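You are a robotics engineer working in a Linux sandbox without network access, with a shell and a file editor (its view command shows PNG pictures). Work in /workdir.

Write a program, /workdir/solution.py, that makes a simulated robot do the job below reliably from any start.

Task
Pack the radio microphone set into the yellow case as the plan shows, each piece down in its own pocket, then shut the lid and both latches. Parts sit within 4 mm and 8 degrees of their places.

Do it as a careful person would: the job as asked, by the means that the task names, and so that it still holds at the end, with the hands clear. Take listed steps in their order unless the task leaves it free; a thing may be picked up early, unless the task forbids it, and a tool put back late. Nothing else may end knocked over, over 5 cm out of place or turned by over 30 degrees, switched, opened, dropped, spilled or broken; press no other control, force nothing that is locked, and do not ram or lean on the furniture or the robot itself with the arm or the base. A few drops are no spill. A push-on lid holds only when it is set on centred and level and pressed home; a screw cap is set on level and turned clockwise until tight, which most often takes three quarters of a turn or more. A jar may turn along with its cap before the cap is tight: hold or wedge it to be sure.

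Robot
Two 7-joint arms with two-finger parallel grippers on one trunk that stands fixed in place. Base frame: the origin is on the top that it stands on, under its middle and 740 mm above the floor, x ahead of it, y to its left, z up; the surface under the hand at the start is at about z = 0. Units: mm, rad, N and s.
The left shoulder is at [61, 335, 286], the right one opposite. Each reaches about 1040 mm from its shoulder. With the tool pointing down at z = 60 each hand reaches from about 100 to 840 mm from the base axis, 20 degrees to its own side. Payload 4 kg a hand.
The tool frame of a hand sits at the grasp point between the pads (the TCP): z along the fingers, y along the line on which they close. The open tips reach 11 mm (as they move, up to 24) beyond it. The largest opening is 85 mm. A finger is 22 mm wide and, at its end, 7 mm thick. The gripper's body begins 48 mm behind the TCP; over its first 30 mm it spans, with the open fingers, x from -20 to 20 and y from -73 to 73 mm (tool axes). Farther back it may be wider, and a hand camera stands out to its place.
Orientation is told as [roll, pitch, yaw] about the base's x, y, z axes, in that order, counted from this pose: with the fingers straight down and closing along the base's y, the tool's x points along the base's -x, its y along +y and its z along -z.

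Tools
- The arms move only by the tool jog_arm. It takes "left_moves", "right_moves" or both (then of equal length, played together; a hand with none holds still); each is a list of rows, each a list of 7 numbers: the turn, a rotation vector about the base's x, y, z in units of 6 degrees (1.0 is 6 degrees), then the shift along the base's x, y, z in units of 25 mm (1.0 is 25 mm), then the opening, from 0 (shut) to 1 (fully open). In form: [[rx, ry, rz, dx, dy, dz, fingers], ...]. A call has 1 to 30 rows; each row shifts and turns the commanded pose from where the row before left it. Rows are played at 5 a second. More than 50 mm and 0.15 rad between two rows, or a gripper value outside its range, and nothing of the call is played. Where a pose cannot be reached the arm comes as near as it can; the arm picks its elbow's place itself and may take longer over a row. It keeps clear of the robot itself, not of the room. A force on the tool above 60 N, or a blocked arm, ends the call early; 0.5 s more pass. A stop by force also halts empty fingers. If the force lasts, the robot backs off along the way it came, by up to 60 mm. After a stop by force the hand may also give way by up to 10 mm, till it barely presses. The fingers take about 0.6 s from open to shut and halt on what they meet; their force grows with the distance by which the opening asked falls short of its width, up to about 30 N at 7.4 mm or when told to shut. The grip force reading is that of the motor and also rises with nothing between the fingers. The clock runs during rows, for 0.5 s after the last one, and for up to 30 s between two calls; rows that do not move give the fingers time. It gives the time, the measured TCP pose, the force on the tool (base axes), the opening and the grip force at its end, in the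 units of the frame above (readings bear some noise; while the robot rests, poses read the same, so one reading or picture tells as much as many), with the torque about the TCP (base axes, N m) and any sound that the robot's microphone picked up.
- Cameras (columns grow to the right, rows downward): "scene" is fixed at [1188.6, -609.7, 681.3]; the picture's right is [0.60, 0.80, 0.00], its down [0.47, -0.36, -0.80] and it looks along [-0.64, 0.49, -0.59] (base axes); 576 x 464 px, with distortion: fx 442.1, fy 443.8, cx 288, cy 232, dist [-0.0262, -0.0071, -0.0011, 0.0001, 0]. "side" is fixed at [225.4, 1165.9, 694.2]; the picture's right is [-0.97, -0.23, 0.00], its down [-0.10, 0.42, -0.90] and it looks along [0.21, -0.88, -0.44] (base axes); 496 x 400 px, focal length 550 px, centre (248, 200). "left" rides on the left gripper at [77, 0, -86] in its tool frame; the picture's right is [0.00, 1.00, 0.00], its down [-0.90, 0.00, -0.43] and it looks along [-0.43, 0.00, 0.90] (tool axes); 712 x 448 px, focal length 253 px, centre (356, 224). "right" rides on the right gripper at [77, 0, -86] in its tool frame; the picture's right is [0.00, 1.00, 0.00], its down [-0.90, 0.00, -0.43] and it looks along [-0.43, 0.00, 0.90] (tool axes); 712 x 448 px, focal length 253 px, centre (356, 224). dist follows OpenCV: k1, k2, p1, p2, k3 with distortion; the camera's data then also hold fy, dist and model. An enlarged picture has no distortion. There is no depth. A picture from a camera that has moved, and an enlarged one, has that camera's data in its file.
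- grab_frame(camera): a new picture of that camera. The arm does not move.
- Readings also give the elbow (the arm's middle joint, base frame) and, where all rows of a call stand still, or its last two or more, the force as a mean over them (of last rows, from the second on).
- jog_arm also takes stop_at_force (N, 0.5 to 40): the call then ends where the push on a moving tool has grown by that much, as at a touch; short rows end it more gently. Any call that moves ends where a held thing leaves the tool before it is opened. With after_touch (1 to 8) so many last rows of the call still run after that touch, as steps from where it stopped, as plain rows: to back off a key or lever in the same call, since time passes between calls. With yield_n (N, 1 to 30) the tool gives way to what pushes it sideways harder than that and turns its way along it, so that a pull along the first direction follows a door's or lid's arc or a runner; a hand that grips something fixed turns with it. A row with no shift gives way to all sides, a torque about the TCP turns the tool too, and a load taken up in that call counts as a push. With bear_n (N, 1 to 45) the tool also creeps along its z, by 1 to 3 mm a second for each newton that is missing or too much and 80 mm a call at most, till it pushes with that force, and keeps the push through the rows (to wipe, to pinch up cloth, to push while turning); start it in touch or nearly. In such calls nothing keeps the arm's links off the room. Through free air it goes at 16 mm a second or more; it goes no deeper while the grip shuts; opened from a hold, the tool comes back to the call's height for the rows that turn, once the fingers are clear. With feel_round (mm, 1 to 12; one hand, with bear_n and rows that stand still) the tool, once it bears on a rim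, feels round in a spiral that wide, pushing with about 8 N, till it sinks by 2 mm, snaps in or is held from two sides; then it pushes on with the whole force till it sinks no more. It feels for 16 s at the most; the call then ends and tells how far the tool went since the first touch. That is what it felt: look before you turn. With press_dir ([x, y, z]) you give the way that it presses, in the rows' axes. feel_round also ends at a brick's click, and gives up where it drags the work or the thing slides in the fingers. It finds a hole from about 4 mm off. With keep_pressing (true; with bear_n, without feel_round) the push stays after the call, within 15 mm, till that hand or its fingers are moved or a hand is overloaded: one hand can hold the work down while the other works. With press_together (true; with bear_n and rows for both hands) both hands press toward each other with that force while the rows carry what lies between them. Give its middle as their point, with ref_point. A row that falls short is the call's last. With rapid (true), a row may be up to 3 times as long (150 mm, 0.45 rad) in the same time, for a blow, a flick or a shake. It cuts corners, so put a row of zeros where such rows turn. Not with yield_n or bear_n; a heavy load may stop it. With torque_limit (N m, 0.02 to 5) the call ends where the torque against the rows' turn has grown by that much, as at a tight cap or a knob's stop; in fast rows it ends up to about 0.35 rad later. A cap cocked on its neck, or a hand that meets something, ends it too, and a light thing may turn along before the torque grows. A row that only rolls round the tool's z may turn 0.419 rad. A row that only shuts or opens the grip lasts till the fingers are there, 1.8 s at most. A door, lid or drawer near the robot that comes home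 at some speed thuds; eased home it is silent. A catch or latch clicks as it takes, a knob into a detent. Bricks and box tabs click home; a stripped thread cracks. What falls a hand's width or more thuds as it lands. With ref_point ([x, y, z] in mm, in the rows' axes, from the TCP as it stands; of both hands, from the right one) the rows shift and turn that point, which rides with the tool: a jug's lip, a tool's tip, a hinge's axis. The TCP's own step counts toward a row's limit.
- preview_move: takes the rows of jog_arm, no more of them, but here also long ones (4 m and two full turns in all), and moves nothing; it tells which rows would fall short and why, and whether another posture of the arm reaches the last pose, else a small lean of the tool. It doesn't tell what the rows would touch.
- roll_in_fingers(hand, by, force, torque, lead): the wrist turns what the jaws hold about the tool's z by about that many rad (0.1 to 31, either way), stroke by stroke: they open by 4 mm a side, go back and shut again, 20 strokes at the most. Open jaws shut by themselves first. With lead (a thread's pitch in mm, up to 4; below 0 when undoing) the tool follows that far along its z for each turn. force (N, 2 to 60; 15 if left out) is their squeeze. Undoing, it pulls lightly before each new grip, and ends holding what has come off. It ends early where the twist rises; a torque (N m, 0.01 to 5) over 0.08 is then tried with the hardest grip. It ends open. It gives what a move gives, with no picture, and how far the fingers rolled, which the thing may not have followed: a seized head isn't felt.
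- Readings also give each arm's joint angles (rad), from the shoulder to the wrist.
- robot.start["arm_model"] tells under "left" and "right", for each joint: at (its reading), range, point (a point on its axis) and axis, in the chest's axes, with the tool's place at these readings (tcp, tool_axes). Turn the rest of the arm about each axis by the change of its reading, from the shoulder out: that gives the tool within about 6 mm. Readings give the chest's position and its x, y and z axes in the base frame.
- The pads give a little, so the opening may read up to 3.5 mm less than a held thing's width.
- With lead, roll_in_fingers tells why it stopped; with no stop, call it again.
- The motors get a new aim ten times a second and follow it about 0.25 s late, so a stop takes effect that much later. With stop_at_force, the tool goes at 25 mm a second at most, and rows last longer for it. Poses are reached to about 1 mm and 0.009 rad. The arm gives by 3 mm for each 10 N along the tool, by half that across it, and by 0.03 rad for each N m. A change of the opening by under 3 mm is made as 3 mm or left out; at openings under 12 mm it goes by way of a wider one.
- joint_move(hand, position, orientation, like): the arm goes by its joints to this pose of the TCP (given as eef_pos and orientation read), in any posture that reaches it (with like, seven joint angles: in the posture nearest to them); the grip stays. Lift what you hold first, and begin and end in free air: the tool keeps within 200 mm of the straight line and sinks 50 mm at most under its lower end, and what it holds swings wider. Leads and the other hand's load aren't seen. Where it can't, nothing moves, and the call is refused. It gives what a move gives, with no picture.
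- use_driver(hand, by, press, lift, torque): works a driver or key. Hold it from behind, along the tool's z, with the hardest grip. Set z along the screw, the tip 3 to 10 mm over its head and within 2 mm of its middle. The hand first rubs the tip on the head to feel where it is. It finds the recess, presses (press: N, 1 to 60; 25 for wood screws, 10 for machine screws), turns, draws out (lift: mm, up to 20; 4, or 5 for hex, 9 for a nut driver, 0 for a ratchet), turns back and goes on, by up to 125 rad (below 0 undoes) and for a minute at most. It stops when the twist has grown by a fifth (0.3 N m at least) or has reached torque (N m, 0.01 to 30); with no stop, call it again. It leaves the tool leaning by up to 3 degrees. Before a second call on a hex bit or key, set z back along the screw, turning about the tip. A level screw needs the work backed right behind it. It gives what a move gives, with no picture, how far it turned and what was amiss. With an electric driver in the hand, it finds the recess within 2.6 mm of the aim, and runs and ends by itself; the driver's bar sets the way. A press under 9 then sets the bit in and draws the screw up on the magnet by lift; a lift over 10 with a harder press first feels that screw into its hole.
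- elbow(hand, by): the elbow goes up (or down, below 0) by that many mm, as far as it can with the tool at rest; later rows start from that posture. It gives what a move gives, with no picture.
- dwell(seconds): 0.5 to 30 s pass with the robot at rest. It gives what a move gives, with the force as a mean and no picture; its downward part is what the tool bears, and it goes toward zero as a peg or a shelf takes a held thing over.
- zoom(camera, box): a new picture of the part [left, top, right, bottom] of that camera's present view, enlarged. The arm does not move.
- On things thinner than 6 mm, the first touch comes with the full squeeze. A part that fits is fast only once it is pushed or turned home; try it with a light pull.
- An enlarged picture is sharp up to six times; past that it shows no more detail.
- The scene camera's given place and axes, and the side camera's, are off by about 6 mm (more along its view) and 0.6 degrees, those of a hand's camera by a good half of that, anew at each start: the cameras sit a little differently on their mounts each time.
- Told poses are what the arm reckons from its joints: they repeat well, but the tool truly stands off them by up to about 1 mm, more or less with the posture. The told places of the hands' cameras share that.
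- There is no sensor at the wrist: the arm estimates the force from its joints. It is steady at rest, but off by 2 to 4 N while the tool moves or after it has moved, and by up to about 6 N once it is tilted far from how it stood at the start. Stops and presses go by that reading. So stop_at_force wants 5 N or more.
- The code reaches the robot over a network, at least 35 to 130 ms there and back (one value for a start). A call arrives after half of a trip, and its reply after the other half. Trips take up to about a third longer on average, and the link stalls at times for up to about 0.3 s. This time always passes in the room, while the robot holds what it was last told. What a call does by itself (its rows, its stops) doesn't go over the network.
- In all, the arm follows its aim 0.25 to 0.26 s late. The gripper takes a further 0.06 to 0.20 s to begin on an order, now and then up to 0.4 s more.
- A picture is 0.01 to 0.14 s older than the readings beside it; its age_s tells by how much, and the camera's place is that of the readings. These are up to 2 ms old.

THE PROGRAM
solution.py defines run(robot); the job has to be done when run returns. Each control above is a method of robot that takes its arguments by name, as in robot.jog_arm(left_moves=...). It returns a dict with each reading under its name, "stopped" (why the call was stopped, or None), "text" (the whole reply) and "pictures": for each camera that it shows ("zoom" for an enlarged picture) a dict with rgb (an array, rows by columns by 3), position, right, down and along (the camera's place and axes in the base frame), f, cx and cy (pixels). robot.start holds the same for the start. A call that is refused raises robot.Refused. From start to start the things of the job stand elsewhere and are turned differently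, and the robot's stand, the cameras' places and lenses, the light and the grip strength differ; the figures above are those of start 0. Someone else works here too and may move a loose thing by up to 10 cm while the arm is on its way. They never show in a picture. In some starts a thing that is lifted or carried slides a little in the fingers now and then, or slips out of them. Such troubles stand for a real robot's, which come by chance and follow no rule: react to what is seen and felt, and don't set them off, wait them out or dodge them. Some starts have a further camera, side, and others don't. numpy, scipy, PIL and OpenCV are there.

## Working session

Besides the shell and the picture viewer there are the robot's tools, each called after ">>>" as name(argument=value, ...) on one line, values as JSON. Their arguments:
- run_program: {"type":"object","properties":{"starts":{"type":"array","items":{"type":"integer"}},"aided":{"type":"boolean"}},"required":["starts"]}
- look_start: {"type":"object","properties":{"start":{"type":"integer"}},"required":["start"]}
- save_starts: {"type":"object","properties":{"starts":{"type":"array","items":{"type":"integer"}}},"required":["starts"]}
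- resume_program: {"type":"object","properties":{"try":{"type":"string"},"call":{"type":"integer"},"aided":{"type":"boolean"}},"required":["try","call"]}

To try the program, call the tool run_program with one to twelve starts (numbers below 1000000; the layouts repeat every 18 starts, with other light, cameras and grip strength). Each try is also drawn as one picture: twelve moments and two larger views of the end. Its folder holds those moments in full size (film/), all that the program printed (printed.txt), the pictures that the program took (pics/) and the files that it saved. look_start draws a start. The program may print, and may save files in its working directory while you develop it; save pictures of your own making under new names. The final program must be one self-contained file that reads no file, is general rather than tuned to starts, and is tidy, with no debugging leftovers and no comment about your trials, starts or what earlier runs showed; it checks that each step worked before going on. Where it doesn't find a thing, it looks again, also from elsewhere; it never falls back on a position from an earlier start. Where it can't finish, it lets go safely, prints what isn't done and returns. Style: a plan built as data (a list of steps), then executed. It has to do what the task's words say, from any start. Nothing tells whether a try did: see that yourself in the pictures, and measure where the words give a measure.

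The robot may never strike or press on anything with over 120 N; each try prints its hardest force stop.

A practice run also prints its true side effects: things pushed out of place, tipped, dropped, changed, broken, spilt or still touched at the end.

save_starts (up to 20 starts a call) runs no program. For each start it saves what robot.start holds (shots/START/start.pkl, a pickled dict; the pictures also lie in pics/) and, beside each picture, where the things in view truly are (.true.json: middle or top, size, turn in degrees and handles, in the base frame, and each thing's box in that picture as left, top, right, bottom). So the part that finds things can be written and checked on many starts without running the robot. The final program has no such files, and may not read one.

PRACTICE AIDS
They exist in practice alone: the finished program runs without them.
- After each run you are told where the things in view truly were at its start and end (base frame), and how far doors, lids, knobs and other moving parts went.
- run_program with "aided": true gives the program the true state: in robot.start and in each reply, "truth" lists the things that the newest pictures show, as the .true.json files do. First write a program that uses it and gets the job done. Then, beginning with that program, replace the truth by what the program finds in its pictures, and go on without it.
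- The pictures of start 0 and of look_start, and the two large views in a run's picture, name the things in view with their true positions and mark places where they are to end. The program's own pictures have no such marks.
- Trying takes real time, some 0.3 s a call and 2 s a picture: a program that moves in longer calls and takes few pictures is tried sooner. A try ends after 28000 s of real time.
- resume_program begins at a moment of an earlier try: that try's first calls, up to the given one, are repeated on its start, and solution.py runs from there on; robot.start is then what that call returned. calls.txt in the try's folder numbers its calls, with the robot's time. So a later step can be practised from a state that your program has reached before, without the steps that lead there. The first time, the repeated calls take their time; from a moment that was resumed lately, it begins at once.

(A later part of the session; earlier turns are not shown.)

```bash
cd /workdir && wc -l src/*.py && cat src/0_head.py src/a_geometry.py src/b_things.py
```

```text
     9 src/0_head.py
   183 src/a_geometry.py
   154 src/b_things.py
   206 src/c_arm.py
   181 src/d_grasps.py
   246 src/e_pictures.py
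   166 src/f_outlines.py
   139 src/g_finding.py
   174 src/h_hand.py
   251 src/i_workplace.py
   178 src/j_packing.py
   156 src/k_closing.py
    84 src/l_job.py
    32 src/z_plan.py
  2159 total
"""Packs the radio microphone set into the yellow case, then shuts the lid and both latches."""

import itertools
from collections import Counter, namedtuple

import cv2
import numpy as np
from PIL import Image, ImageDraw, ImageFont
from scipy.spatial.transform import Rotation
# ---------------------------------------------------------------- geometry

DOWN = np.diag([-1.0, 1.0, -1.0])       # the tool's axes at orientation [0, 0, 0]
UP = np.array([0.0, 0.0, 1.0])
LENS = np.array([77.0, 0.0, -86.0])     # a hand camera's place in its tool frame
FULL_OPENING, WIDEST_GRIP = 85.0, 70.0


def turn(roll=0.0, pitch=0.0, yaw=0.0):
    return Rotation.from_euler("xyz", [roll, pitch, yaw]).as_matrix()


def spin(vector):
    return Rotation.from_rotvec(vector).as_matrix()


def wrap(angle):
    return (angle + np.pi) % (2 * np.pi) - np.pi


def unit(vector):
    return vector / np.maximum(np.linalg.norm(vector, axis=-1, keepdims=True), 1e-9)


class Frame:
    """A rigid placement; calling it maps local points to the outer frame."""

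    def __init__(self, origin=(0, 0, 0), axes=None):
        self.origin = np.array(origin, float)
        self.axes = np.eye(3) if axes is None else np.array(axes, float)

    @staticmethod
    def flat(x, y, yaw, z=0.0):
        return Frame((x, y, z), turn(yaw=yaw))

    @staticmethod
    def of_tool(pose):
        return Frame(pose[:3], turn(*pose[3:]) @ DOWN)

    def __call__(self, points):
        return np.asarray(points, float) @ self.axes.T + self.origin

    def __matmul__(self, inner):
        return Frame(self(inner.origin), self.axes @ inner.axes)

    def inverse(self):
        return Frame(-self.origin @ self.axes, self.axes.T)

    def local(self, points):
        return (np.asarray(points, float) - self.origin) @ self.axes

    def shifted(self, shift):
        return Frame(self.origin + shift, self.axes)

    @property
    def yaw(self):
        return np.arctan2(self.axes[1, 0], self.axes[0, 0])

    def tool_pose(self, near_yaw=0.0):
        """[x, y, z, roll, pitch, yaw] of a tool in this frame."""
        roll, pitch, yaw = Rotation.from_matrix(self.axes @ DOWN).as_euler("xyz")
        return np.r_[self.origin, roll, pitch, near_yaw + wrap(yaw - near_yaw)]


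def shifted(pose, shift):
    return np.r_[pose[:3] + shift, pose[3:]]


def tool_axes(poses):
    return Rotation.from_euler("xyz", poses[:, 3:]).as_matrix() @ DOWN


def between(poses, stride=20.0, swing=0.1):
    """Closely spaced poses along straight legs through the given ones."""
    out = [np.array(poses[:1], float)]
    for a, b in zip(poses, poses[1:]):
        count = max(np.linalg.norm(b[:3] - a[:3]) / stride, np.abs(b[3:] - a[3:]).sum() / swing, 1)
        out.append(np.linspace(a, b, int(np.ceil(count)) + 1)[1:])
    return np.concatenate(out)


def oblong(x, y, z, length, width):
    return np.array([(x + sx * length / 2, y + sy * width / 2, z) for sx, sy in ((-1, -1), (1, -1), (1, 1), (-1, 1))])


def circle(x, y, z, radius, count=40):
    angles = np.arange(count) * 2 * np.pi / count
    return np.c_[x + radius * np.cos(angles), y + radius * np.sin(angles), np.full(count, z)]


Solid = namedtuple("Solid", "name frame half round")


def block(name, frame, low, high, round=False):
    """A box, or an upright cylinder, between two corners in a frame."""
    low, high = np.array(low, float), np.array(high, float)
    return Solid(name, frame @ Frame((low + high) / 2), (high - low) / 2, round)


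def rod(name, a, b, radius):
    """A cylinder between two points."""
    a, b = np.array(a, float), np.array(b, float)
    along = unit(b - a)
    across = unit(np.cross(along, np.eye(3)[np.argmin(np.abs(along))]))
    frame = Frame((a + b) / 2, np.c_[across, np.cross(along, across), along])
    return Solid(name, frame, np.array([radius, radius, np.linalg.norm(b - a) / 2]), True)


class Solids:
    """A set of obstacles that answers distance and line-of-sight questions."""

    def __init__(self, solids):
        self.solids = list(solids)
        self.centre = np.array([s.frame.origin for s in self.solids], np.float32).reshape(-1, 3)
        self.axes = np.array([s.frame.axes for s in self.solids], np.float32).reshape(-1, 3, 3)
        self.half = np.array([s.half for s in self.solids], np.float32).reshape(-1, 3)
        self.extent = np.einsum("mij,mj->mi", np.abs(self.axes), self.half)

    def clearance(self, centres, radii, far=40.0):
        """The least gap to each set of spheres (sets, spheres, 3), up to `far`."""
        points = centres.reshape(-1, 3).astype(np.float32)
        radii = np.broadcast_to(radii, centres.shape[:2]).ravel().astype(np.float32)
        x, y, z = np.ascontiguousarray(points.T)
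        reach = radii + np.float32(far)
        gaps = np.full(len(points), far, np.float32)
        for solid, centre, axes, half, extent in zip(self.solids, self.centre, self.axes, self.half, self.extent):
            near = np.flatnonzero((np.abs(z - centre[2]) - extent[2] < reach) & (np.abs(x - centre[0]) - extent[0] < reach)
                                  & (np.abs(y - centre[1]) - extent[1] < reach))
            if len(near):
                local = np.abs((points[near] - centre) @ axes)
                if solid.round:
                    local[:, :2] = np.hypot(local[:, :1], local[:, 1:2]) * np.float32([1, 0])
                over = local - half
                gap = np.linalg.norm(np.maximum(over, 0), axis=1) + np.minimum(over.max(1), 0)
                gaps[near] = np.minimum(gaps[near], gap - radii[near])
        return gaps.reshape(centres.shape[:2]).min(1)

    def hide(self, eye, points, spare=1.5):
        """Which points are out of sight from the eye."""
        start = np.einsum("mi,mij->mj", eye - self.centre, self.axes)
        way = np.einsum("ni,mij->nmj", points - eye, self.axes) + 1e-9
        one, two = (-self.half - start) / way, (self.half - start) / way
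        enter, leave = np.minimum(one, two).max(2), np.maximum(one, two).min(2)
        limit = 1 - spare / np.linalg.norm(points - eye, axis=1)
        return ((enter < leave) & (leave > 0) & (enter < limit[:, None])).any(1)


def tip_reach(opening):
    """How far the finger tips reach beyond the TCP at an opening."""
    return np.sqrt(57.5 ** 2 - (opening / 2 - 5.7) ** 2) - 33.0


def chain(a, b, radius, count):
    return np.c_[np.linspace(a, b, count), np.full(count, radius)]


def hand_spheres(opening):
    """Spheres (x, y, z, radius) in the tool frame that fill the gripper, its camera and the wrist."""
    half, tip = opening / 2, tip_reach(opening)
    crank = np.radians(33.3) - np.arcsin((half - 5.7) / 57.5)
    knuckle = np.array([0, 30.6 + 31.7 * np.cos(crank), -83.5 + 31.7 * np.sin(crank)])
    heel = np.array([0, half + 25.5, tip - 51])
    quarter = np.concatenate([
        chain((7.7, half + 3.5, tip - 3.3), (7.7, half + 3.5, tip - 35), 3.7, 8),
        chain((4, half + 7, tip - 21), (5, half + 8, tip - 33), 5.5, 3),
        chain((11, half + 9, tip - 43), heel + (11, 0, 2), 7.5, 3),
        chain(heel + (11, 3, -6), knuckle + (11, 0, 0), 8, 4),
        chain((13, half + 6, tip - 52), (13, 13, -77), 7, 4),
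        chain((5, 45, -82), (5, 28, -84), 12, 2),
    ])
    fingers = np.concatenate([quarter * (sx, sy, 1, 1) for sx in (1, -1) for sy in (1, -1)])
    tips = np.array([(0, side * (half + 3.5), tip - 3.5, 3.7) for side in (1, -1)])
    body = np.concatenate([
        chain((0, -17, -82), (0, 17, -82), 22, 3),
        chain((0, 0, -110), (0, 0, -130), 40, 2),
        chain((0, 0, -160), (0, 0, -310), 43, 7),
        chain((-40, 0, -94), (-40, 0, -112), 17, 2),
        chain((82, 0, -97), (82, 0, -97), 20, 1),
        chain((62, 0, -110), (45, 0, -120), 11, 2),
        chain((66, -34, -150), (66, 34, -150), 17, 5),
        chain((42, -32, -150), (42, 32, -150), 17, 2),
    ])
    return np.concatenate([fingers, tips, body])
# ---------------------------------------------------------------- the set, the case, the plan and the stand
# Case frame: origin on the table under the case's middle, x along the hinge, -y toward the latches.
# Piece frame: origin in the piece's middle, z up and x along its print (a microphone's head at +x).

FOAM_TOP, POCKET_FLOOR, CHANNEL_FLOOR, RIM = 46.0, 26.0, 39.0, 62.0
LID_OPEN, LATCH_OPEN = np.radians(100), np.radians(70)
LID_DEPTH = 48.0
SHEET_LEAN = np.radians(60.5)
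MIC_RADIUS = 15.0
MIC_ROLLS = np.radians([15, -15])     # its twelve-sided body lies still in the channel only when rolled onto a flat

Kind = namedtuple("Kind", "name form size tint bevel label text")
RECEIVER = Kind("receiver", "box", (140, 42, 64), "pale", 3.0, None, "RECEIVER")
ADAPTER = Kind("mains adapter", "box", (70, 36, 56), "pale", 3.0, None, "12 V")
RED_PACK = Kind("red belt pack", "box", (58, 22, 66), "red", 2.6, (46.4, 13.6), "PACK 1")
BLUE_PACK = Kind("blue belt pack", "box", (58, 22, 66), "blue", 2.6, (46.4, 13.6), "PACK 2")
CELL = Kind("spare cell", "box", (36, 20, 58), "green", 2.4, (28.8, 12.4), "3.7 V")
TIN = Kind("lapel tin", "round", (42, 42, 52), "gold", 0.0, (28.5, 14), "LAPEL")
WINDSHIELD = Kind("windshield", "round", (42, 42, 60), "orange", 0.0, None, None)
RED_MIC = Kind("red microphone", "mic", (202, 48, 42), "red", 0.0, None, None)
BLUE_MIC = Kind("blue microphone", "mic", (202, 48, 42), "blue", 0.0, None, None)
THE_SET = [RED_MIC, BLUE_MIC, RED_PACK, BLUE_PACK, CELL, CELL, WINDSHIELD, WINDSHIELD, RECEIVER, ADAPTER, TIN]

Pocket = namedtuple("Pocket", "name kinds x y yaw")
POCKETS = [
    Pocket("rear microphone pocket", (RED_MIC, BLUE_MIC), -41.1, -30.2, np.pi),
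    Pocket("front microphone pocket", (BLUE_MIC, RED_MIC), 41.1, -84.2, 0.0),
    Pocket("right windshield pocket", (WINDSHIELD,), 118.2, -30.2, 0.0),
    Pocket("left windshield pocket", (WINDSHIELD,), -118.2, -84.2, 0.0),
    Pocket("adapter pocket", (ADAPTER,), 46.1, 76.0, 0.0),
    Pocket("tin pocket", (TIN,), 120.3, 76.0, 0.0),
    Pocket("receiver pocket", (RECEIVER,), -75.2, 76.0, 0.0),
    Pocket("outer cell pocket", (CELL,), 108.3, 22.0, 0.0),
    Pocket("inner cell pocket", (CELL,), 42.1, 22.0, 0.0),
    Pocket("outer belt pack pocket", (RED_PACK, BLUE_PACK), -112.2, 22.0, 0.0),
    Pocket("inner belt pack pocket", (BLUE_PACK, RED_PACK), -34.1, 22.0, 0.0),
]


def seat(pocket):
    """Where a piece sits in its pocket, in the case frame."""
    kind = pocket.kinds[0]
    height = CHANNEL_FLOOR + MIC_RADIUS - 0.5 if kind.form == "mic" else POCKET_FLOOR + kind.size[2] / 2
    return Frame.flat(pocket.x, pocket.y, pocket.yaw, height)


def rests(kind):
    """Each way in which a piece can rest on the table: its frame there, and the quarter turns that stand it up."""
    length, width, height = kind.size
    if kind.form == "mic":
        return [(Frame((0, 0, 19), turn(pitch=-0.039)), 0)]
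    ways = [(height, 0, 0, 0), (length, 0, 90, 1), (length, 0, -90, 1), (height, 180, 0, 2)]
    ways += [(width, roll, 0, 1 if length <= WIDEST_GRIP else 2) for roll in (90, -90) if kind.form == "box"]
    return [(Frame((0, 0, tall / 2), turn(*np.radians([roll, pitch]))), turns) for tall, roll, pitch, turns in ways]


class Piece:
    def __init__(self, kind, frame):
        self.kind, self.frame = kind, frame
        self.pocket = self.seat = None

    @property
    def turns(self):
        """The quarter turns that stand it up; 3 if it lies on other things."""
        return next((turns for frame, turns in rests(self.kind)
                     if frame.axes[2] @ self.frame.axes[2] > 0.998 and abs(frame.origin[2] - self.frame.origin[2]) < 2), 3)

    def solids(self):
        name, half = self.kind.name, np.array(self.kind.size) / 2
        if self.kind.form == "mic":
            return [rod(name, *self.frame([(x0, 0, 0), (x1, 0, 0)]), radius)
                    for x0, x1, radius in ((-101, 49, MIC_RADIUS), (49, 61, 24), (61, 101, 20))]
        return [block(name, self.frame, -half, half, self.kind.form == "round")]

    def skin(self):
        """Small spheres spread over the piece, in its own frame."""
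        spheres = []
        for solid in Piece(self.kind, Frame()).solids():
            grid = np.array(list(itertools.product(*(np.linspace(-1, 1, int(half // 12) + 2) for half in solid.half))))
            if solid.round:
                grid[:, :2] /= np.maximum(np.linalg.norm(grid[:, :2], axis=1, keepdims=True), 1)
            spheres.append(np.c_[solid.frame(grid * (solid.half - 3)), np.full(len(grid), 3.0)])
        return np.concatenate(spheres)


def lid_frame(angle):
    return Frame((0, 125, RIM), turn(roll=-angle))


def latch_frame(x, angle):
    return Frame((x, -131, 22), turn(roll=angle))


class Case:
    def __init__(self, frame):
        self.frame = frame
        self.lid = LID_OPEN
        self.latches = {100.0: LATCH_OPEN, -100.0: LATCH_OPEN}

    def solids(self):
        base, lid = self.frame, self.frame @ lid_frame(self.lid)
        out = [block("foam", base, (-165, -125, 0), (165, 125, FOAM_TOP - 2)),
               block("lid", lid, (-168, -253, 33), (168, 0, LID_DEPTH + 4)),
               block("lid", lid, (-125, -257, 0), (125, -250, 16)),
               block("tab", lid, (-35, -278, 22), (35, -250, 30))]
        for x0, y0, x1, y1 in ((-165, -125, 165, -118), (-165, 118, 165, 125), (-165, -125, -158, 125), (158, -125, 165, 125)):
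            out.append(block("wall", base, (x0, y0, 0), (x1, y1, RIM)))
            out.append(block("lid", lid, (x0, y0 - 125, 0), (x1, y1 - 125, LID_DEPTH)))
        for x, angle in self.latches.items():
            out.append(block("latch", base @ latch_frame(x, angle), (-18, -25, 0), (18, 3, 60)))
            out.append(block("ribs", base, (x - 28, -137, 0), (x + 28, -125, RIM)))
        return out


def sheet_frame(board):
    """The plan's sheet: origin in the middle of its lower edge, y up its face."""
    return board @ Frame((0, -96.5, 0), turn(roll=SHEET_LEAN))


def on_sheet(points):
    """Where the plan draws points of the case, in the board's frame."""
    return sheet_frame(Frame())(np.asarray(points, float) * (1.09, 0.92, 0) + (0, 150, 0))


def board_solids(board):
    return [block("plan", sheet_frame(board), (-213, 0, -12), (213, 303, 3)),
            block("plan", board, (-213, -20, 0), (213, 100, 130)),
            block("plan", board, (-213, 30, 0), (213, 70, 240))]


TABLE = block("table", Frame(), (-2000, -2000, -100), (2000, 2000, 0))
MAST = [rod("mast", (-10, 0, 0), (-10, 0, 120), 50),
        block("mast", Frame(), (-112, -27, 98), (82, 27, 122)),
        rod("mast", (0, 0, 120), (-170, 0, 900), 24)]


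class Scene:
    """What is known of the things on the table."""

    def __init__(self):
        self.case = self.board = None
        self.pieces = []
        self.clutter = []

    def solids(self, without=None):
        out = [TABLE, *MAST, *self.clutter]
        out += self.case.solids() if self.case else []
        out += board_solids(self.board) if self.board else []
        for piece in self.pieces:
            if piece.pocket:
                piece.frame = self.case.frame @ piece.seat
            if piece is not without:
                out += piece.solids()
        return out
```

```bash
cd /workdir && cat src/c_arm.py src/d_grasps.py
```

```text
# ---------------------------------------------------------------- arms and routes

WRIST = 310.0                                                       # from the TCP back to the wrist
JOINT_SPARE = np.array([0.15, 0.1, 0.15, 0.05, 0.15, 0.06, 0.12])   # kept from the ends of the joints' ranges
ELBOW_BEND = 0.3                                                    # the least bend of a stretched arm
LINK_RADIUS = 47.0
ROUTE_GAP, LINK_GAP = 22.0, 10.0

Route = namedtuple("Route", "poses joints")


class Arm:
    """An arm's kinematics, and how its controller follows a path of the tool."""

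    def __init__(self, side, start):
        model = start["arm_model"][side]
        chest = Frame(start["chest position"], np.transpose(start["chest axes"]))
        self.at = np.array(model["at"])
        self.points = chest(model["point"])
        self.hinges = unit(np.array(model["axis"]) @ chest.axes.T)
        self.tool = chest @ Frame(model["tcp"], np.transpose(model["tool_axes"]))
        self.low, self.high = np.transpose(model["range"]) + np.outer([1, -1], JOINT_SPARE)
        self.low[3] = ELBOW_BEND
        self.skew = np.cross(np.eye(3), self.hinges[:, None])
        self.square = self.skew @ self.skew
        self.shoulder = np.r_[self.points[0, :2], self.points[1, 2]]
        self.upper, self.fore = np.linalg.norm(np.diff(self.points[1::2], axis=0), axis=1)
        self.base = rod("arm base", self.shoulder * (1, 1, 0), self.shoulder + 50 * UP, 48)
        self.swing = np.sign(self.hinges[0, 2])                      # the first joint's sense about z
        self.twist = -np.sign(self.hinges[6] @ self.tool.axes[:, 2])  # the last joint's, with the fingers down

    def forward(self, joints):
        """The joints' points and axes, the TCP and the tool's axes."""
        change = (joints - self.at)[:, None, None]
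        turns = np.eye(3) + np.sin(change) * self.skew + (1 - np.cos(change)) * self.square
        total = np.empty((8, 3, 3))
        total[0] = np.eye(3)
        for i in range(7):
            np.dot(total[i], turns[i], out=total[i + 1])
        links = np.diff(np.r_[np.zeros((1, 3)), self.points, self.tool.origin[None]], axis=0)
        points = np.cumsum(np.einsum("nij,nj->ni", total, links), axis=0)
        return points[:7], np.einsum("nij,nj->ni", total[:7], self.hinges), points[7], total[7] @ self.tool.axes

    def correction(self, joints, origin, axes):
        """The least change of the joints toward a tool frame, the error before it, and the free motions."""
        points, hinges, tcp, now = self.forward(joints)
        off = axes @ now.T
        error = np.r_[(origin - tcp) / 300, (off - off.T)[[2, 0, 1], [1, 2, 0]] / 2]
        lever = (tcp - points) / 300
        sweep = hinges[:, [1, 2, 0]] * lever[:, [2, 0, 1]] - hinges[:, [2, 0, 1]] * lever[:, [1, 2, 0]]
        jacobian = np.r_[sweep.T, hinges.T]
        inverse = np.linalg.solve(jacobian @ jacobian.T + 3e-4 * np.eye(6), jacobian).T
        return inverse @ error, np.linalg.norm(error), np.eye(7) - inverse @ jacobian

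    def follow(self, joints, poses):
        """The joint angles along closely spaced poses, or None where the arm cannot keep to them."""
        low, high = np.minimum(self.low, joints - 0.02), np.maximum(self.high, joints + 0.02)
        track = []
        for origin, axes in zip(poses[:, :3], tool_axes(poses)):
            change, error, _ = self.correction(joints, origin, axes)
            joints = joints + change
            if error > 0.2 or np.abs(change).max() > 0.35 or (joints < low).any() or (joints > high).any():
                return None
            track.append(joints)
        return np.array(track)

    def bearing(self, pose):
        return np.arctan2(*(self.wrist(pose) - self.shoulder)[1::-1])

    def wrist(self, pose):
        return pose[:3] - WRIST * Frame.of_tool(pose).axes[:, 2]

    def elbow_up(self, poses):
        """Elbows and wrists at poses with the elbow on top, the arm's stretch, and whether the joints allow it."""
        fingers = tool_axes(poses)[:, :, 2]
        wrists = poses[:, :3] - WRIST * fingers
        stretch = np.linalg.norm(wrists - self.shoulder, axis=1)
        along = unit(wrists - self.shoulder)
        foot = (self.upper ** 2 - self.fore ** 2 + stretch ** 2) / (2 * stretch)
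        rise = np.sqrt(np.maximum(self.upper ** 2 - foot ** 2, 0))
        elbows = self.shoulder + foot[:, None] * along + rise[:, None] * unit(UP - along[:, 2:] * along)
        bend = np.arccos(np.clip((unit(elbows - self.shoulder) * unit(wrists - elbows)).sum(1), -1, 1))
        nod = np.arccos(np.clip((unit(wrists - elbows) * fingers).sum(1), -1, 1))
        return elbows, wrists, stretch, (bend > self.low[3] + 0.03) & (bend < self.high[3] - 0.03) & (nod < self.high[5] - 0.02)

    def posture(self, pose):
        """The joint angles with the elbow on top for a pose, or None."""
        bearing, frame = self.bearing(pose), Frame.of_tool(pose)
        for last in (0.0, 2.1, -2.1):
            joints = np.array([self.swing * bearing, 0.5, 0, 1.4, 0, 1.2, last])
            if np.trace(self.forward(joints)[3].T @ frame.axes) < 0.5:
                continue
            for step in range(40):
                change, error, free = self.correction(joints, frame.origin, frame.axes)
                if step < 32:
                    change = change + free @ (0.4 * np.array([self.swing * bearing - joints[0], 0, -joints[2], 0, 0, 0, 0]))
                joints = joints + change * min(1, 0.4 / max(np.abs(change).max(), 1e-9))
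            joints[::2] = wrap(joints[::2])
            if error < 0.01 and (joints > self.low).all() and (joints < self.high).all():
                return joints
        return None

    def solids(self, joints, opening):
        """The whole arm as an obstacle."""
        points, _, tcp, axes = self.forward(joints)
        tool = Frame(tcp, axes)
        corners = [points[1], points[3], points[5], tool((0, 0, -100))]
        links = [rod("arm", a - 30 * unit(b - a), b + 30 * unit(b - a), 50) for a, b in zip(corners, corners[1:])]
        return [self.base, *links,
                block("arm", tool, (-20, -opening / 2 - 14, -45), (20, opening / 2 + 14, tip_reach(opening))),
                block("arm", tool, (-22, -76, -100), (22, 76, -20)),
                block("arm", tool, (0, -52, -170), (103, 52, -76))]


class Space:
    """The room that one arm has to move in."""

    def __init__(self, arm, solids):
        self.arm = arm
        self.for_links = Solids(solids)
        self.for_hand = Solids([*solids, arm.base])

    def gaps(self, poses, spheres):
        """The clearance of spheres that ride on the tool, at each pose."""
        centres = np.einsum("nij,kj->nki", tool_axes(poses), spheres[:, :3]) + poses[:, None, :3]
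        return self.for_hand.clearance(centres, spheres[:, 3])

    def link_gaps(self, elbows, wrists):
        share = np.linspace(0, 1, 13)[:, None]
        upper = self.arm.shoulder + share[3:] * (elbows - self.arm.shoulder)[:, None]
        fore = elbows[:, None] + share[1:] * (wrists - elbows)[:, None]
        return self.for_links.clearance(np.concatenate([upper, fore], axis=1), LINK_RADIUS)

    def arm_gaps(self, poses):
        """The links' clearance at poses with the elbow on top (below 0 where out of reach), and the stretch."""
        elbows, wrists, stretch, allowed = self.arm.elbow_up(poses)
        return np.where(allowed, self.link_gaps(elbows, wrists), -1.0), stretch

    def trace(self, joints, poses):
        """The joint angles after straight legs through poses, or None if the arm jams or its links hit something."""
        track = self.arm.follow(joints, between(poses))
        if track is None:
            return None
        points = np.array([self.arm.forward(q)[0] for q in np.r_[track[:-1:2], track[-1:]]])
        gaps = self.link_gaps(points[:, 3], points[:, 5])
        return track[-1] if gaps.min() >= min(LINK_GAP, gaps[0] - 1) else None

    def free(self, poses, spheres):
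        """Whether the hand keeps well clear on the way; near the ends it may be as close as it is there."""
        way = between(poses)
        gaps = self.arm_gaps(way)[0]
        if gaps.min() < min(LINK_GAP, gaps[0] - 1):
            return False
        gaps = self.gaps(way, spheres)
        run = np.r_[0, np.cumsum(np.linalg.norm(np.diff(way[:, :3], axis=0), axis=1))]
        need = np.minimum(ROUTE_GAP, np.minimum(gaps[0] - 2 + 0.08 * run, gaps[-1] - 2 + 0.08 * (run[-1] - run)))
        return gaps[-1] > 0 and (gaps >= need).all()

    def windings(self, joints, start, goal):
        """The goal with each yaw that the wrist can turn to from here."""
        swing = self.arm.bearing(goal) - self.arm.bearing(start)
        turns = sorted(wrap(goal[5] - start[5]) + 2 * np.pi * np.arange(-1, 2), key=abs)
        return [np.r_[goal[:5], start[5] + by] for by in turns
                if abs(joints[6] + self.arm.twist * (by - swing)) < np.pi + 0.4]

    def ways(self, start, goal, loaded, count):
        """Lists of corner poses from start to goal: plain ones first, then detours, short and low ones first."""
        def raised(pose, height, along_tool=False):
            way = unit(self.arm.wrist(pose) - pose[:3]) if along_tool else UP
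            return shifted(pose, way * max(height - pose[2], 0) / way[2])

        def effort(poses):
            poses = np.array(poses)
            return np.linalg.norm(np.diff(poses[:, :3], axis=0), axis=1).sum() + loaded * 2 * poses[:, 2].max()

        top = max(start[2], goal[2])
        found = [[start, raised(start, h), raised(goal, h), goal] for h in (top, top + 50, 250, 390) if h >= top]
        dice = np.random.default_rng(0)
        for _ in range(count):
            height = dice.uniform(min(start[2], goal[2], 200), 420)
            a, b = (raised(pose, height * dice.choice([1, 1, 0.7, 0]), dice.random() < 0.5) for pose in (start, goal))
            shares = np.sort(dice.uniform(0.1, 0.9, dice.integers(1, 3)))
            aside = dice.normal(0, 130, 2)
            vias = []
            for share, turned in zip(shares, np.sort(np.clip(shares + dice.normal(0, 0.4, len(shares)), 0, 1))):
                via = np.r_[a[:2] + share * (b[:2] - a[:2]) + aside + dice.normal(0, 70, 2), height, a[3:] + turned * (b[3:] - a[3:])]
                if not loaded:
                    via[3:5] *= dice.integers(2)
                vias.append(via)
            found.append([start, a, *vias, b, goal])
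        return [[start, goal]] + sorted(found, key=effort)

    def route(self, joints, start, goal, spheres, loaded=False, detours=150, approved=lambda poses: True):
        """A clear way that the arm can follow, or None."""
        goals = self.windings(joints, start, goal)
        patience = 10
        for options in zip(*(self.ways(start, end, loaded, detours) for end in goals)):
            for poses in options:
                if self.free(poses, spheres):
                    arrival = self.trace(joints, poses)
                    if arrival is not None and approved(poses[1:]):
                        return Route(poses[1:], arrival)
                    patience -= 1
                    if not patience:
                        return None
        return None
# ---------------------------------------------------------------- choosing how to take and place a piece

HOVER = 75.0            # how far above its grasp the hand looks at a piece, and how far it lifts it
CARRY_BOTTOM = 104.0    # the height of a carried piece's underside over the case
LET_GO = 8.0            # how much wider than the piece the fingers open where they set it down
TILTS = np.radians([0, 12, -12, 24, -24, 35, -35, 45, -45])

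Grasp = namedtuple("Grasp", "frame width twist cost")   # the closing fingers turn the piece by twist
Target = namedtuple("Target", "frame floor cost")       # the finger tips have to stay above floor
Transfer = namedtuple("Transfer", "hand piece grasp target opening rise")


def grasp_at(centre, heading, tilt, width, below):
    """The tool frame whose pads straddle a point and reach that far below it."""
    axes = turn(pitch=tilt, yaw=heading) @ DOWN
    beyond = (below - 11 * abs(np.sin(tilt))) / np.cos(tilt)
    return Frame(centre - axes[:, 2] * (tip_reach(width) - beyond), axes)


def fallen_grasps(piece):
    """The ways to take a piece however it lies, in its own frame."""
    kind, up = piece.kind, piece.frame.axes[2]
    size = np.array([2 * MIC_RADIUS - 1] * 3 if kind.form == "mic" else kind.size, float)
    if kind.form == "box":
        sides = [(across, width) for across, width in zip(np.eye(3), size) if width <= WIDEST_GRIP]
    else:
        axis = np.eye(3)[0 if kind.form == "mic" else 2]
        level = unit(np.cross(axis, up + 1e-6))
        sides = [(spin(angle * axis) @ level, size[1]) for angle in np.radians(range(0, 180, 30))]
        sides = [side for side in sides if abs(side[0] @ up) < 0.3] + [(axis, size[2])] * (kind is TIN)
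    found = []
    for (side, width), sign, tilt, short in itertools.product(sides, (1, -1), TILTS, (-6, 2, 10)):
        if abs(side @ up) < 0.72:
            across = sign * side
            along = spin(tilt * across) @ unit(across * (up @ across) - up)
            axes = np.c_[np.cross(across, along), across, along]
            depth = max(short, np.abs(along) @ size / 2 - 42 + short)
            for aside in (0, 12, -12) if piece.turns > 2 else (0,):
                tip = (15.0 * (kind.form == "mic"), 0, 0) + axes @ (aside, 0, -depth)
                cost = (tilt / 0.6) ** 2 + 3 * abs(side @ up) + short / 3 + abs(aside) / 6 + 2
                found.append(Grasp(Frame(tip - along * tip_reach(width), axes), width, 0.0, cost))
    return found


def grasps(piece, awkward):
    """The ways to take a piece from above, in its own frame; awkward ones turn it on the table first."""
    if piece.turns:
        return fallen_grasps(piece)
    kind = piece.kind
    length, width, height = kind.size
    twists, rolls = (0,), (0,)
    if kind.form == "mic":
        centre, below, rolls = (15, 0, 0), 6, MIC_ROLLS
        sides = [(heading, 2 * MIC_RADIUS - 1, 0) for heading in (0, 180)]
    elif kind.form == "round":
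        centre, below = (0, 0, height / 2 - (23 if kind is WINDSHIELD else 12)), 11
        sides = [(heading, width, 0) for heading in range(0, 360, 30)]
    else:
        centre, below, sides = (0, 0, height / 2 - 13), 13, [(0, width, 0), (180, width, 0)]
        sides += [(90, length, 2.5), (270, length, 2.5)] if length <= WIDEST_GRIP else []
        twists = (20, -20, 35, -35) if awkward else (0,)
    found = []
    for (heading, span, cost), tilt, twist, roll in itertools.product(sides, TILTS, twists, rolls):
        if not (twist and span > width):
            frame = grasp_at(np.array(centre, float), np.radians(heading), tilt, span, below + 3 * abs(tilt) * (kind.form != "mic"))
            found.append(Grasp(Frame(axes=turn(roll)) @ frame, span, np.radians(twist), cost + (tilt / 0.3) ** 2 + abs(twist) / 8))
    return found


def seats(case, pocket):
    """The ways a piece fits its pocket; its print reads as on the plan where that can be done."""
    kind, place = pocket.kinds[0], case @ seat(pocket)
    if kind.form == "mic":
        return [Target(place @ Frame(axes=turn(roll)), FOAM_TOP + 1, 0.0) for roll in MIC_ROLLS]
    return [Target(place @ Frame.flat(0, 0, np.radians(angle)), FOAM_TOP + 1, 9.0 * bool(angle and kind.text))
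            for angle in range(0, 360, 180 if kind.form == "box" else 90)]


def taking(piece, grasp):
    """The tool's pose at which it takes a piece."""
    return (piece.frame @ Frame.flat(0, 0, grasp.twist) @ grasp.frame).tool_pose()


def putting(target, tool, width):
    """The tool's pose at which it lets a piece go; tool is its frame in the piece's."""
    frame = target.frame @ tool
    tips = frame(oblong(0, 0, tip_reach(width), 22, width + 14))
    return shifted(frame.tool_pose(), UP * max(0, target.floor - tips[:, 2].min()))


def over(pose, kind, target):
    """The pose above a place at which a carried piece clears everything in the case."""
    return shifted(pose, UP * (CARRY_BOTTOM - target.frame.origin[2] + kind.size[2] / 2))


def crowding(gap, least):
    return np.where(gap < least, np.inf, 12 / (np.abs(gap) + 1))


def stroke_costs(space, strokes, opening, least):
    """What straight strokes (from, to) cost in closeness and reach; infinite where there is no room."""
    share = np.array([0, 0.12, 0.3, 0.55, 1])[:, None]
    poses = np.concatenate([a + share * (b - a) for a, b in strokes])
    hand = space.gaps(poses, hand_spheres(opening)).reshape(len(strokes), -1).min(1)
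    links, stretch = (part.reshape(len(strokes), -1) for part in space.arm_gaps(poses))
    strain = np.maximum(stretch.max(1) - 680, 0) / 20 + np.maximum(300 - stretch.min(1), 0) / 20
    return crowding(hand, least) + 4 * crowding(links.min(1), LINK_GAP + 2) + strain


def placings(space, kind, tool, width, targets, least=1.5):
    """(cost, target, pose) for each target at which a hand has room to set a piece down; tool is its frame in the piece's."""
    def upright(target):
        _, across, along = (target.frame.axes @ tool.axes)[2]
        return abs(across) < 0.35 and along < -0.6

    targets = list(filter(upright, targets))
    if not targets:
        return []
    puts = [putting(target, tool, width) for target in targets]
    costs = stroke_costs(space, [(put, over(put, kind, target)) for put, target in zip(puts, targets)], width + LET_GO, least)
    falls = [put[2] - target.frame(tool.origin)[2] for put, target in zip(puts, targets)]
    return [(cost + target.cost + fall, target, put) for cost, target, put, fall in zip(costs, targets, puts, falls) if cost < np.inf and fall < 4]


def transfers(hand, solids, piece, targets, awkward=False):
    """(cost, transfer) for each way in which the hand has room to take the piece and to set it down."""
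    arm, space = hand.arm, Space(hand.arm, solids)
    own, skin = Solids(piece.solids()), piece.skin()
    found = []
    for grasp in grasps(piece, awkward):
        take = taking(piece, grasp)
        if not space.arm.elbow_up(take[None])[3][0]:
            continue
        turned = (piece.frame @ Frame.flat(0, 0, grasp.twist))(skin[:, :3])
        rises = [UP] + ([unit(arm.wrist(take) - take[:3]) / np.cos(take[4])] if abs(take[4]) > 0.1 else [])
        takes = []
        for rise, spare in itertools.product(rises, (28, 15)):
            span = (grasp.width + 22 * abs(np.sin(grasp.twist))) / np.cos(grasp.twist)
            opening = min(span + spare, FULL_OPENING)
            spheres = hand_spheres(opening)
            touch = own.clearance(Frame.of_tool(take)(spheres[:, :3]) + np.outer([0, 12, 25], rise)[:, None], spheres[:, 3])
            lifted = space.for_hand.clearance(turned + np.outer([12, 30, 50, HOVER], rise)[:, None], skin[:, 3])
            if touch.min() > 1 and (lifted.min() > 4 or rise is UP and not grasp.twist):
                cost = stroke_costs(space, [(take, shifted(take, HOVER * rise))], opening, 3)[0]
                takes.append((cost + 20 / spare + (rise is not UP), opening, rise))
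        takes = sorted((option for option in takes if option[0] < np.inf), key=lambda option: option[0])
        if not takes:
            continue
        for cost, target, put in placings(space, piece.kind, grasp.frame, grasp.width, targets):
            cost += grasp.cost + np.linalg.norm(take[:3] - arm.shoulder) / 250 + np.linalg.norm(take[:3] - put[:3]) / 100
            found.append((cost + takes[0][0], Transfer(hand, piece, grasp, target, *takes[0][1:])))
    return found


def load_spheres(piece, held, opening):
    """The hand with a piece in it; held is the piece's frame in the tool's."""
    skin = piece.skin()
    return np.r_[hand_spheres(opening), np.c_[held(skin[:, :3]), skin[:, 3]]]


def rehearse(transfer, solids):
    """The poses that lead to the piece and those that follow, if the arm can go through them all from where it is."""
    hand, piece, grasp = transfer[:3]
    before, after = Space(hand.arm, solids + piece.solids()), Space(hand.arm, solids)
    lift = HOVER * transfer.rise
    way_in = before.route(hand.joints, hand.aim, shifted(taking(piece, grasp), lift), hand_spheres(transfer.opening))
    if way_in is None:
        return None
    hover = way_in.poses[-1]
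    fetch = [hover, shifted(hover, -lift), hover]
    joints = after.trace(way_in.joints, fetch)
    if joints is None:
        return None
    put = putting(transfer.target, grasp.frame, grasp.width)
    carry = after.route(joints, hover, over(put, piece.kind, transfer.target),
                        load_spheres(piece, grasp.frame.inverse(), grasp.width), loaded=True)
    if carry is None:
        return None
    above = carry.poses[-1]
    leave = [above, np.r_[put[:3], above[3:]], above]
    return None if after.trace(carry.joints, leave) is None else (way_in.poses, fetch[1:] + carry.poses + leave[1:])
```

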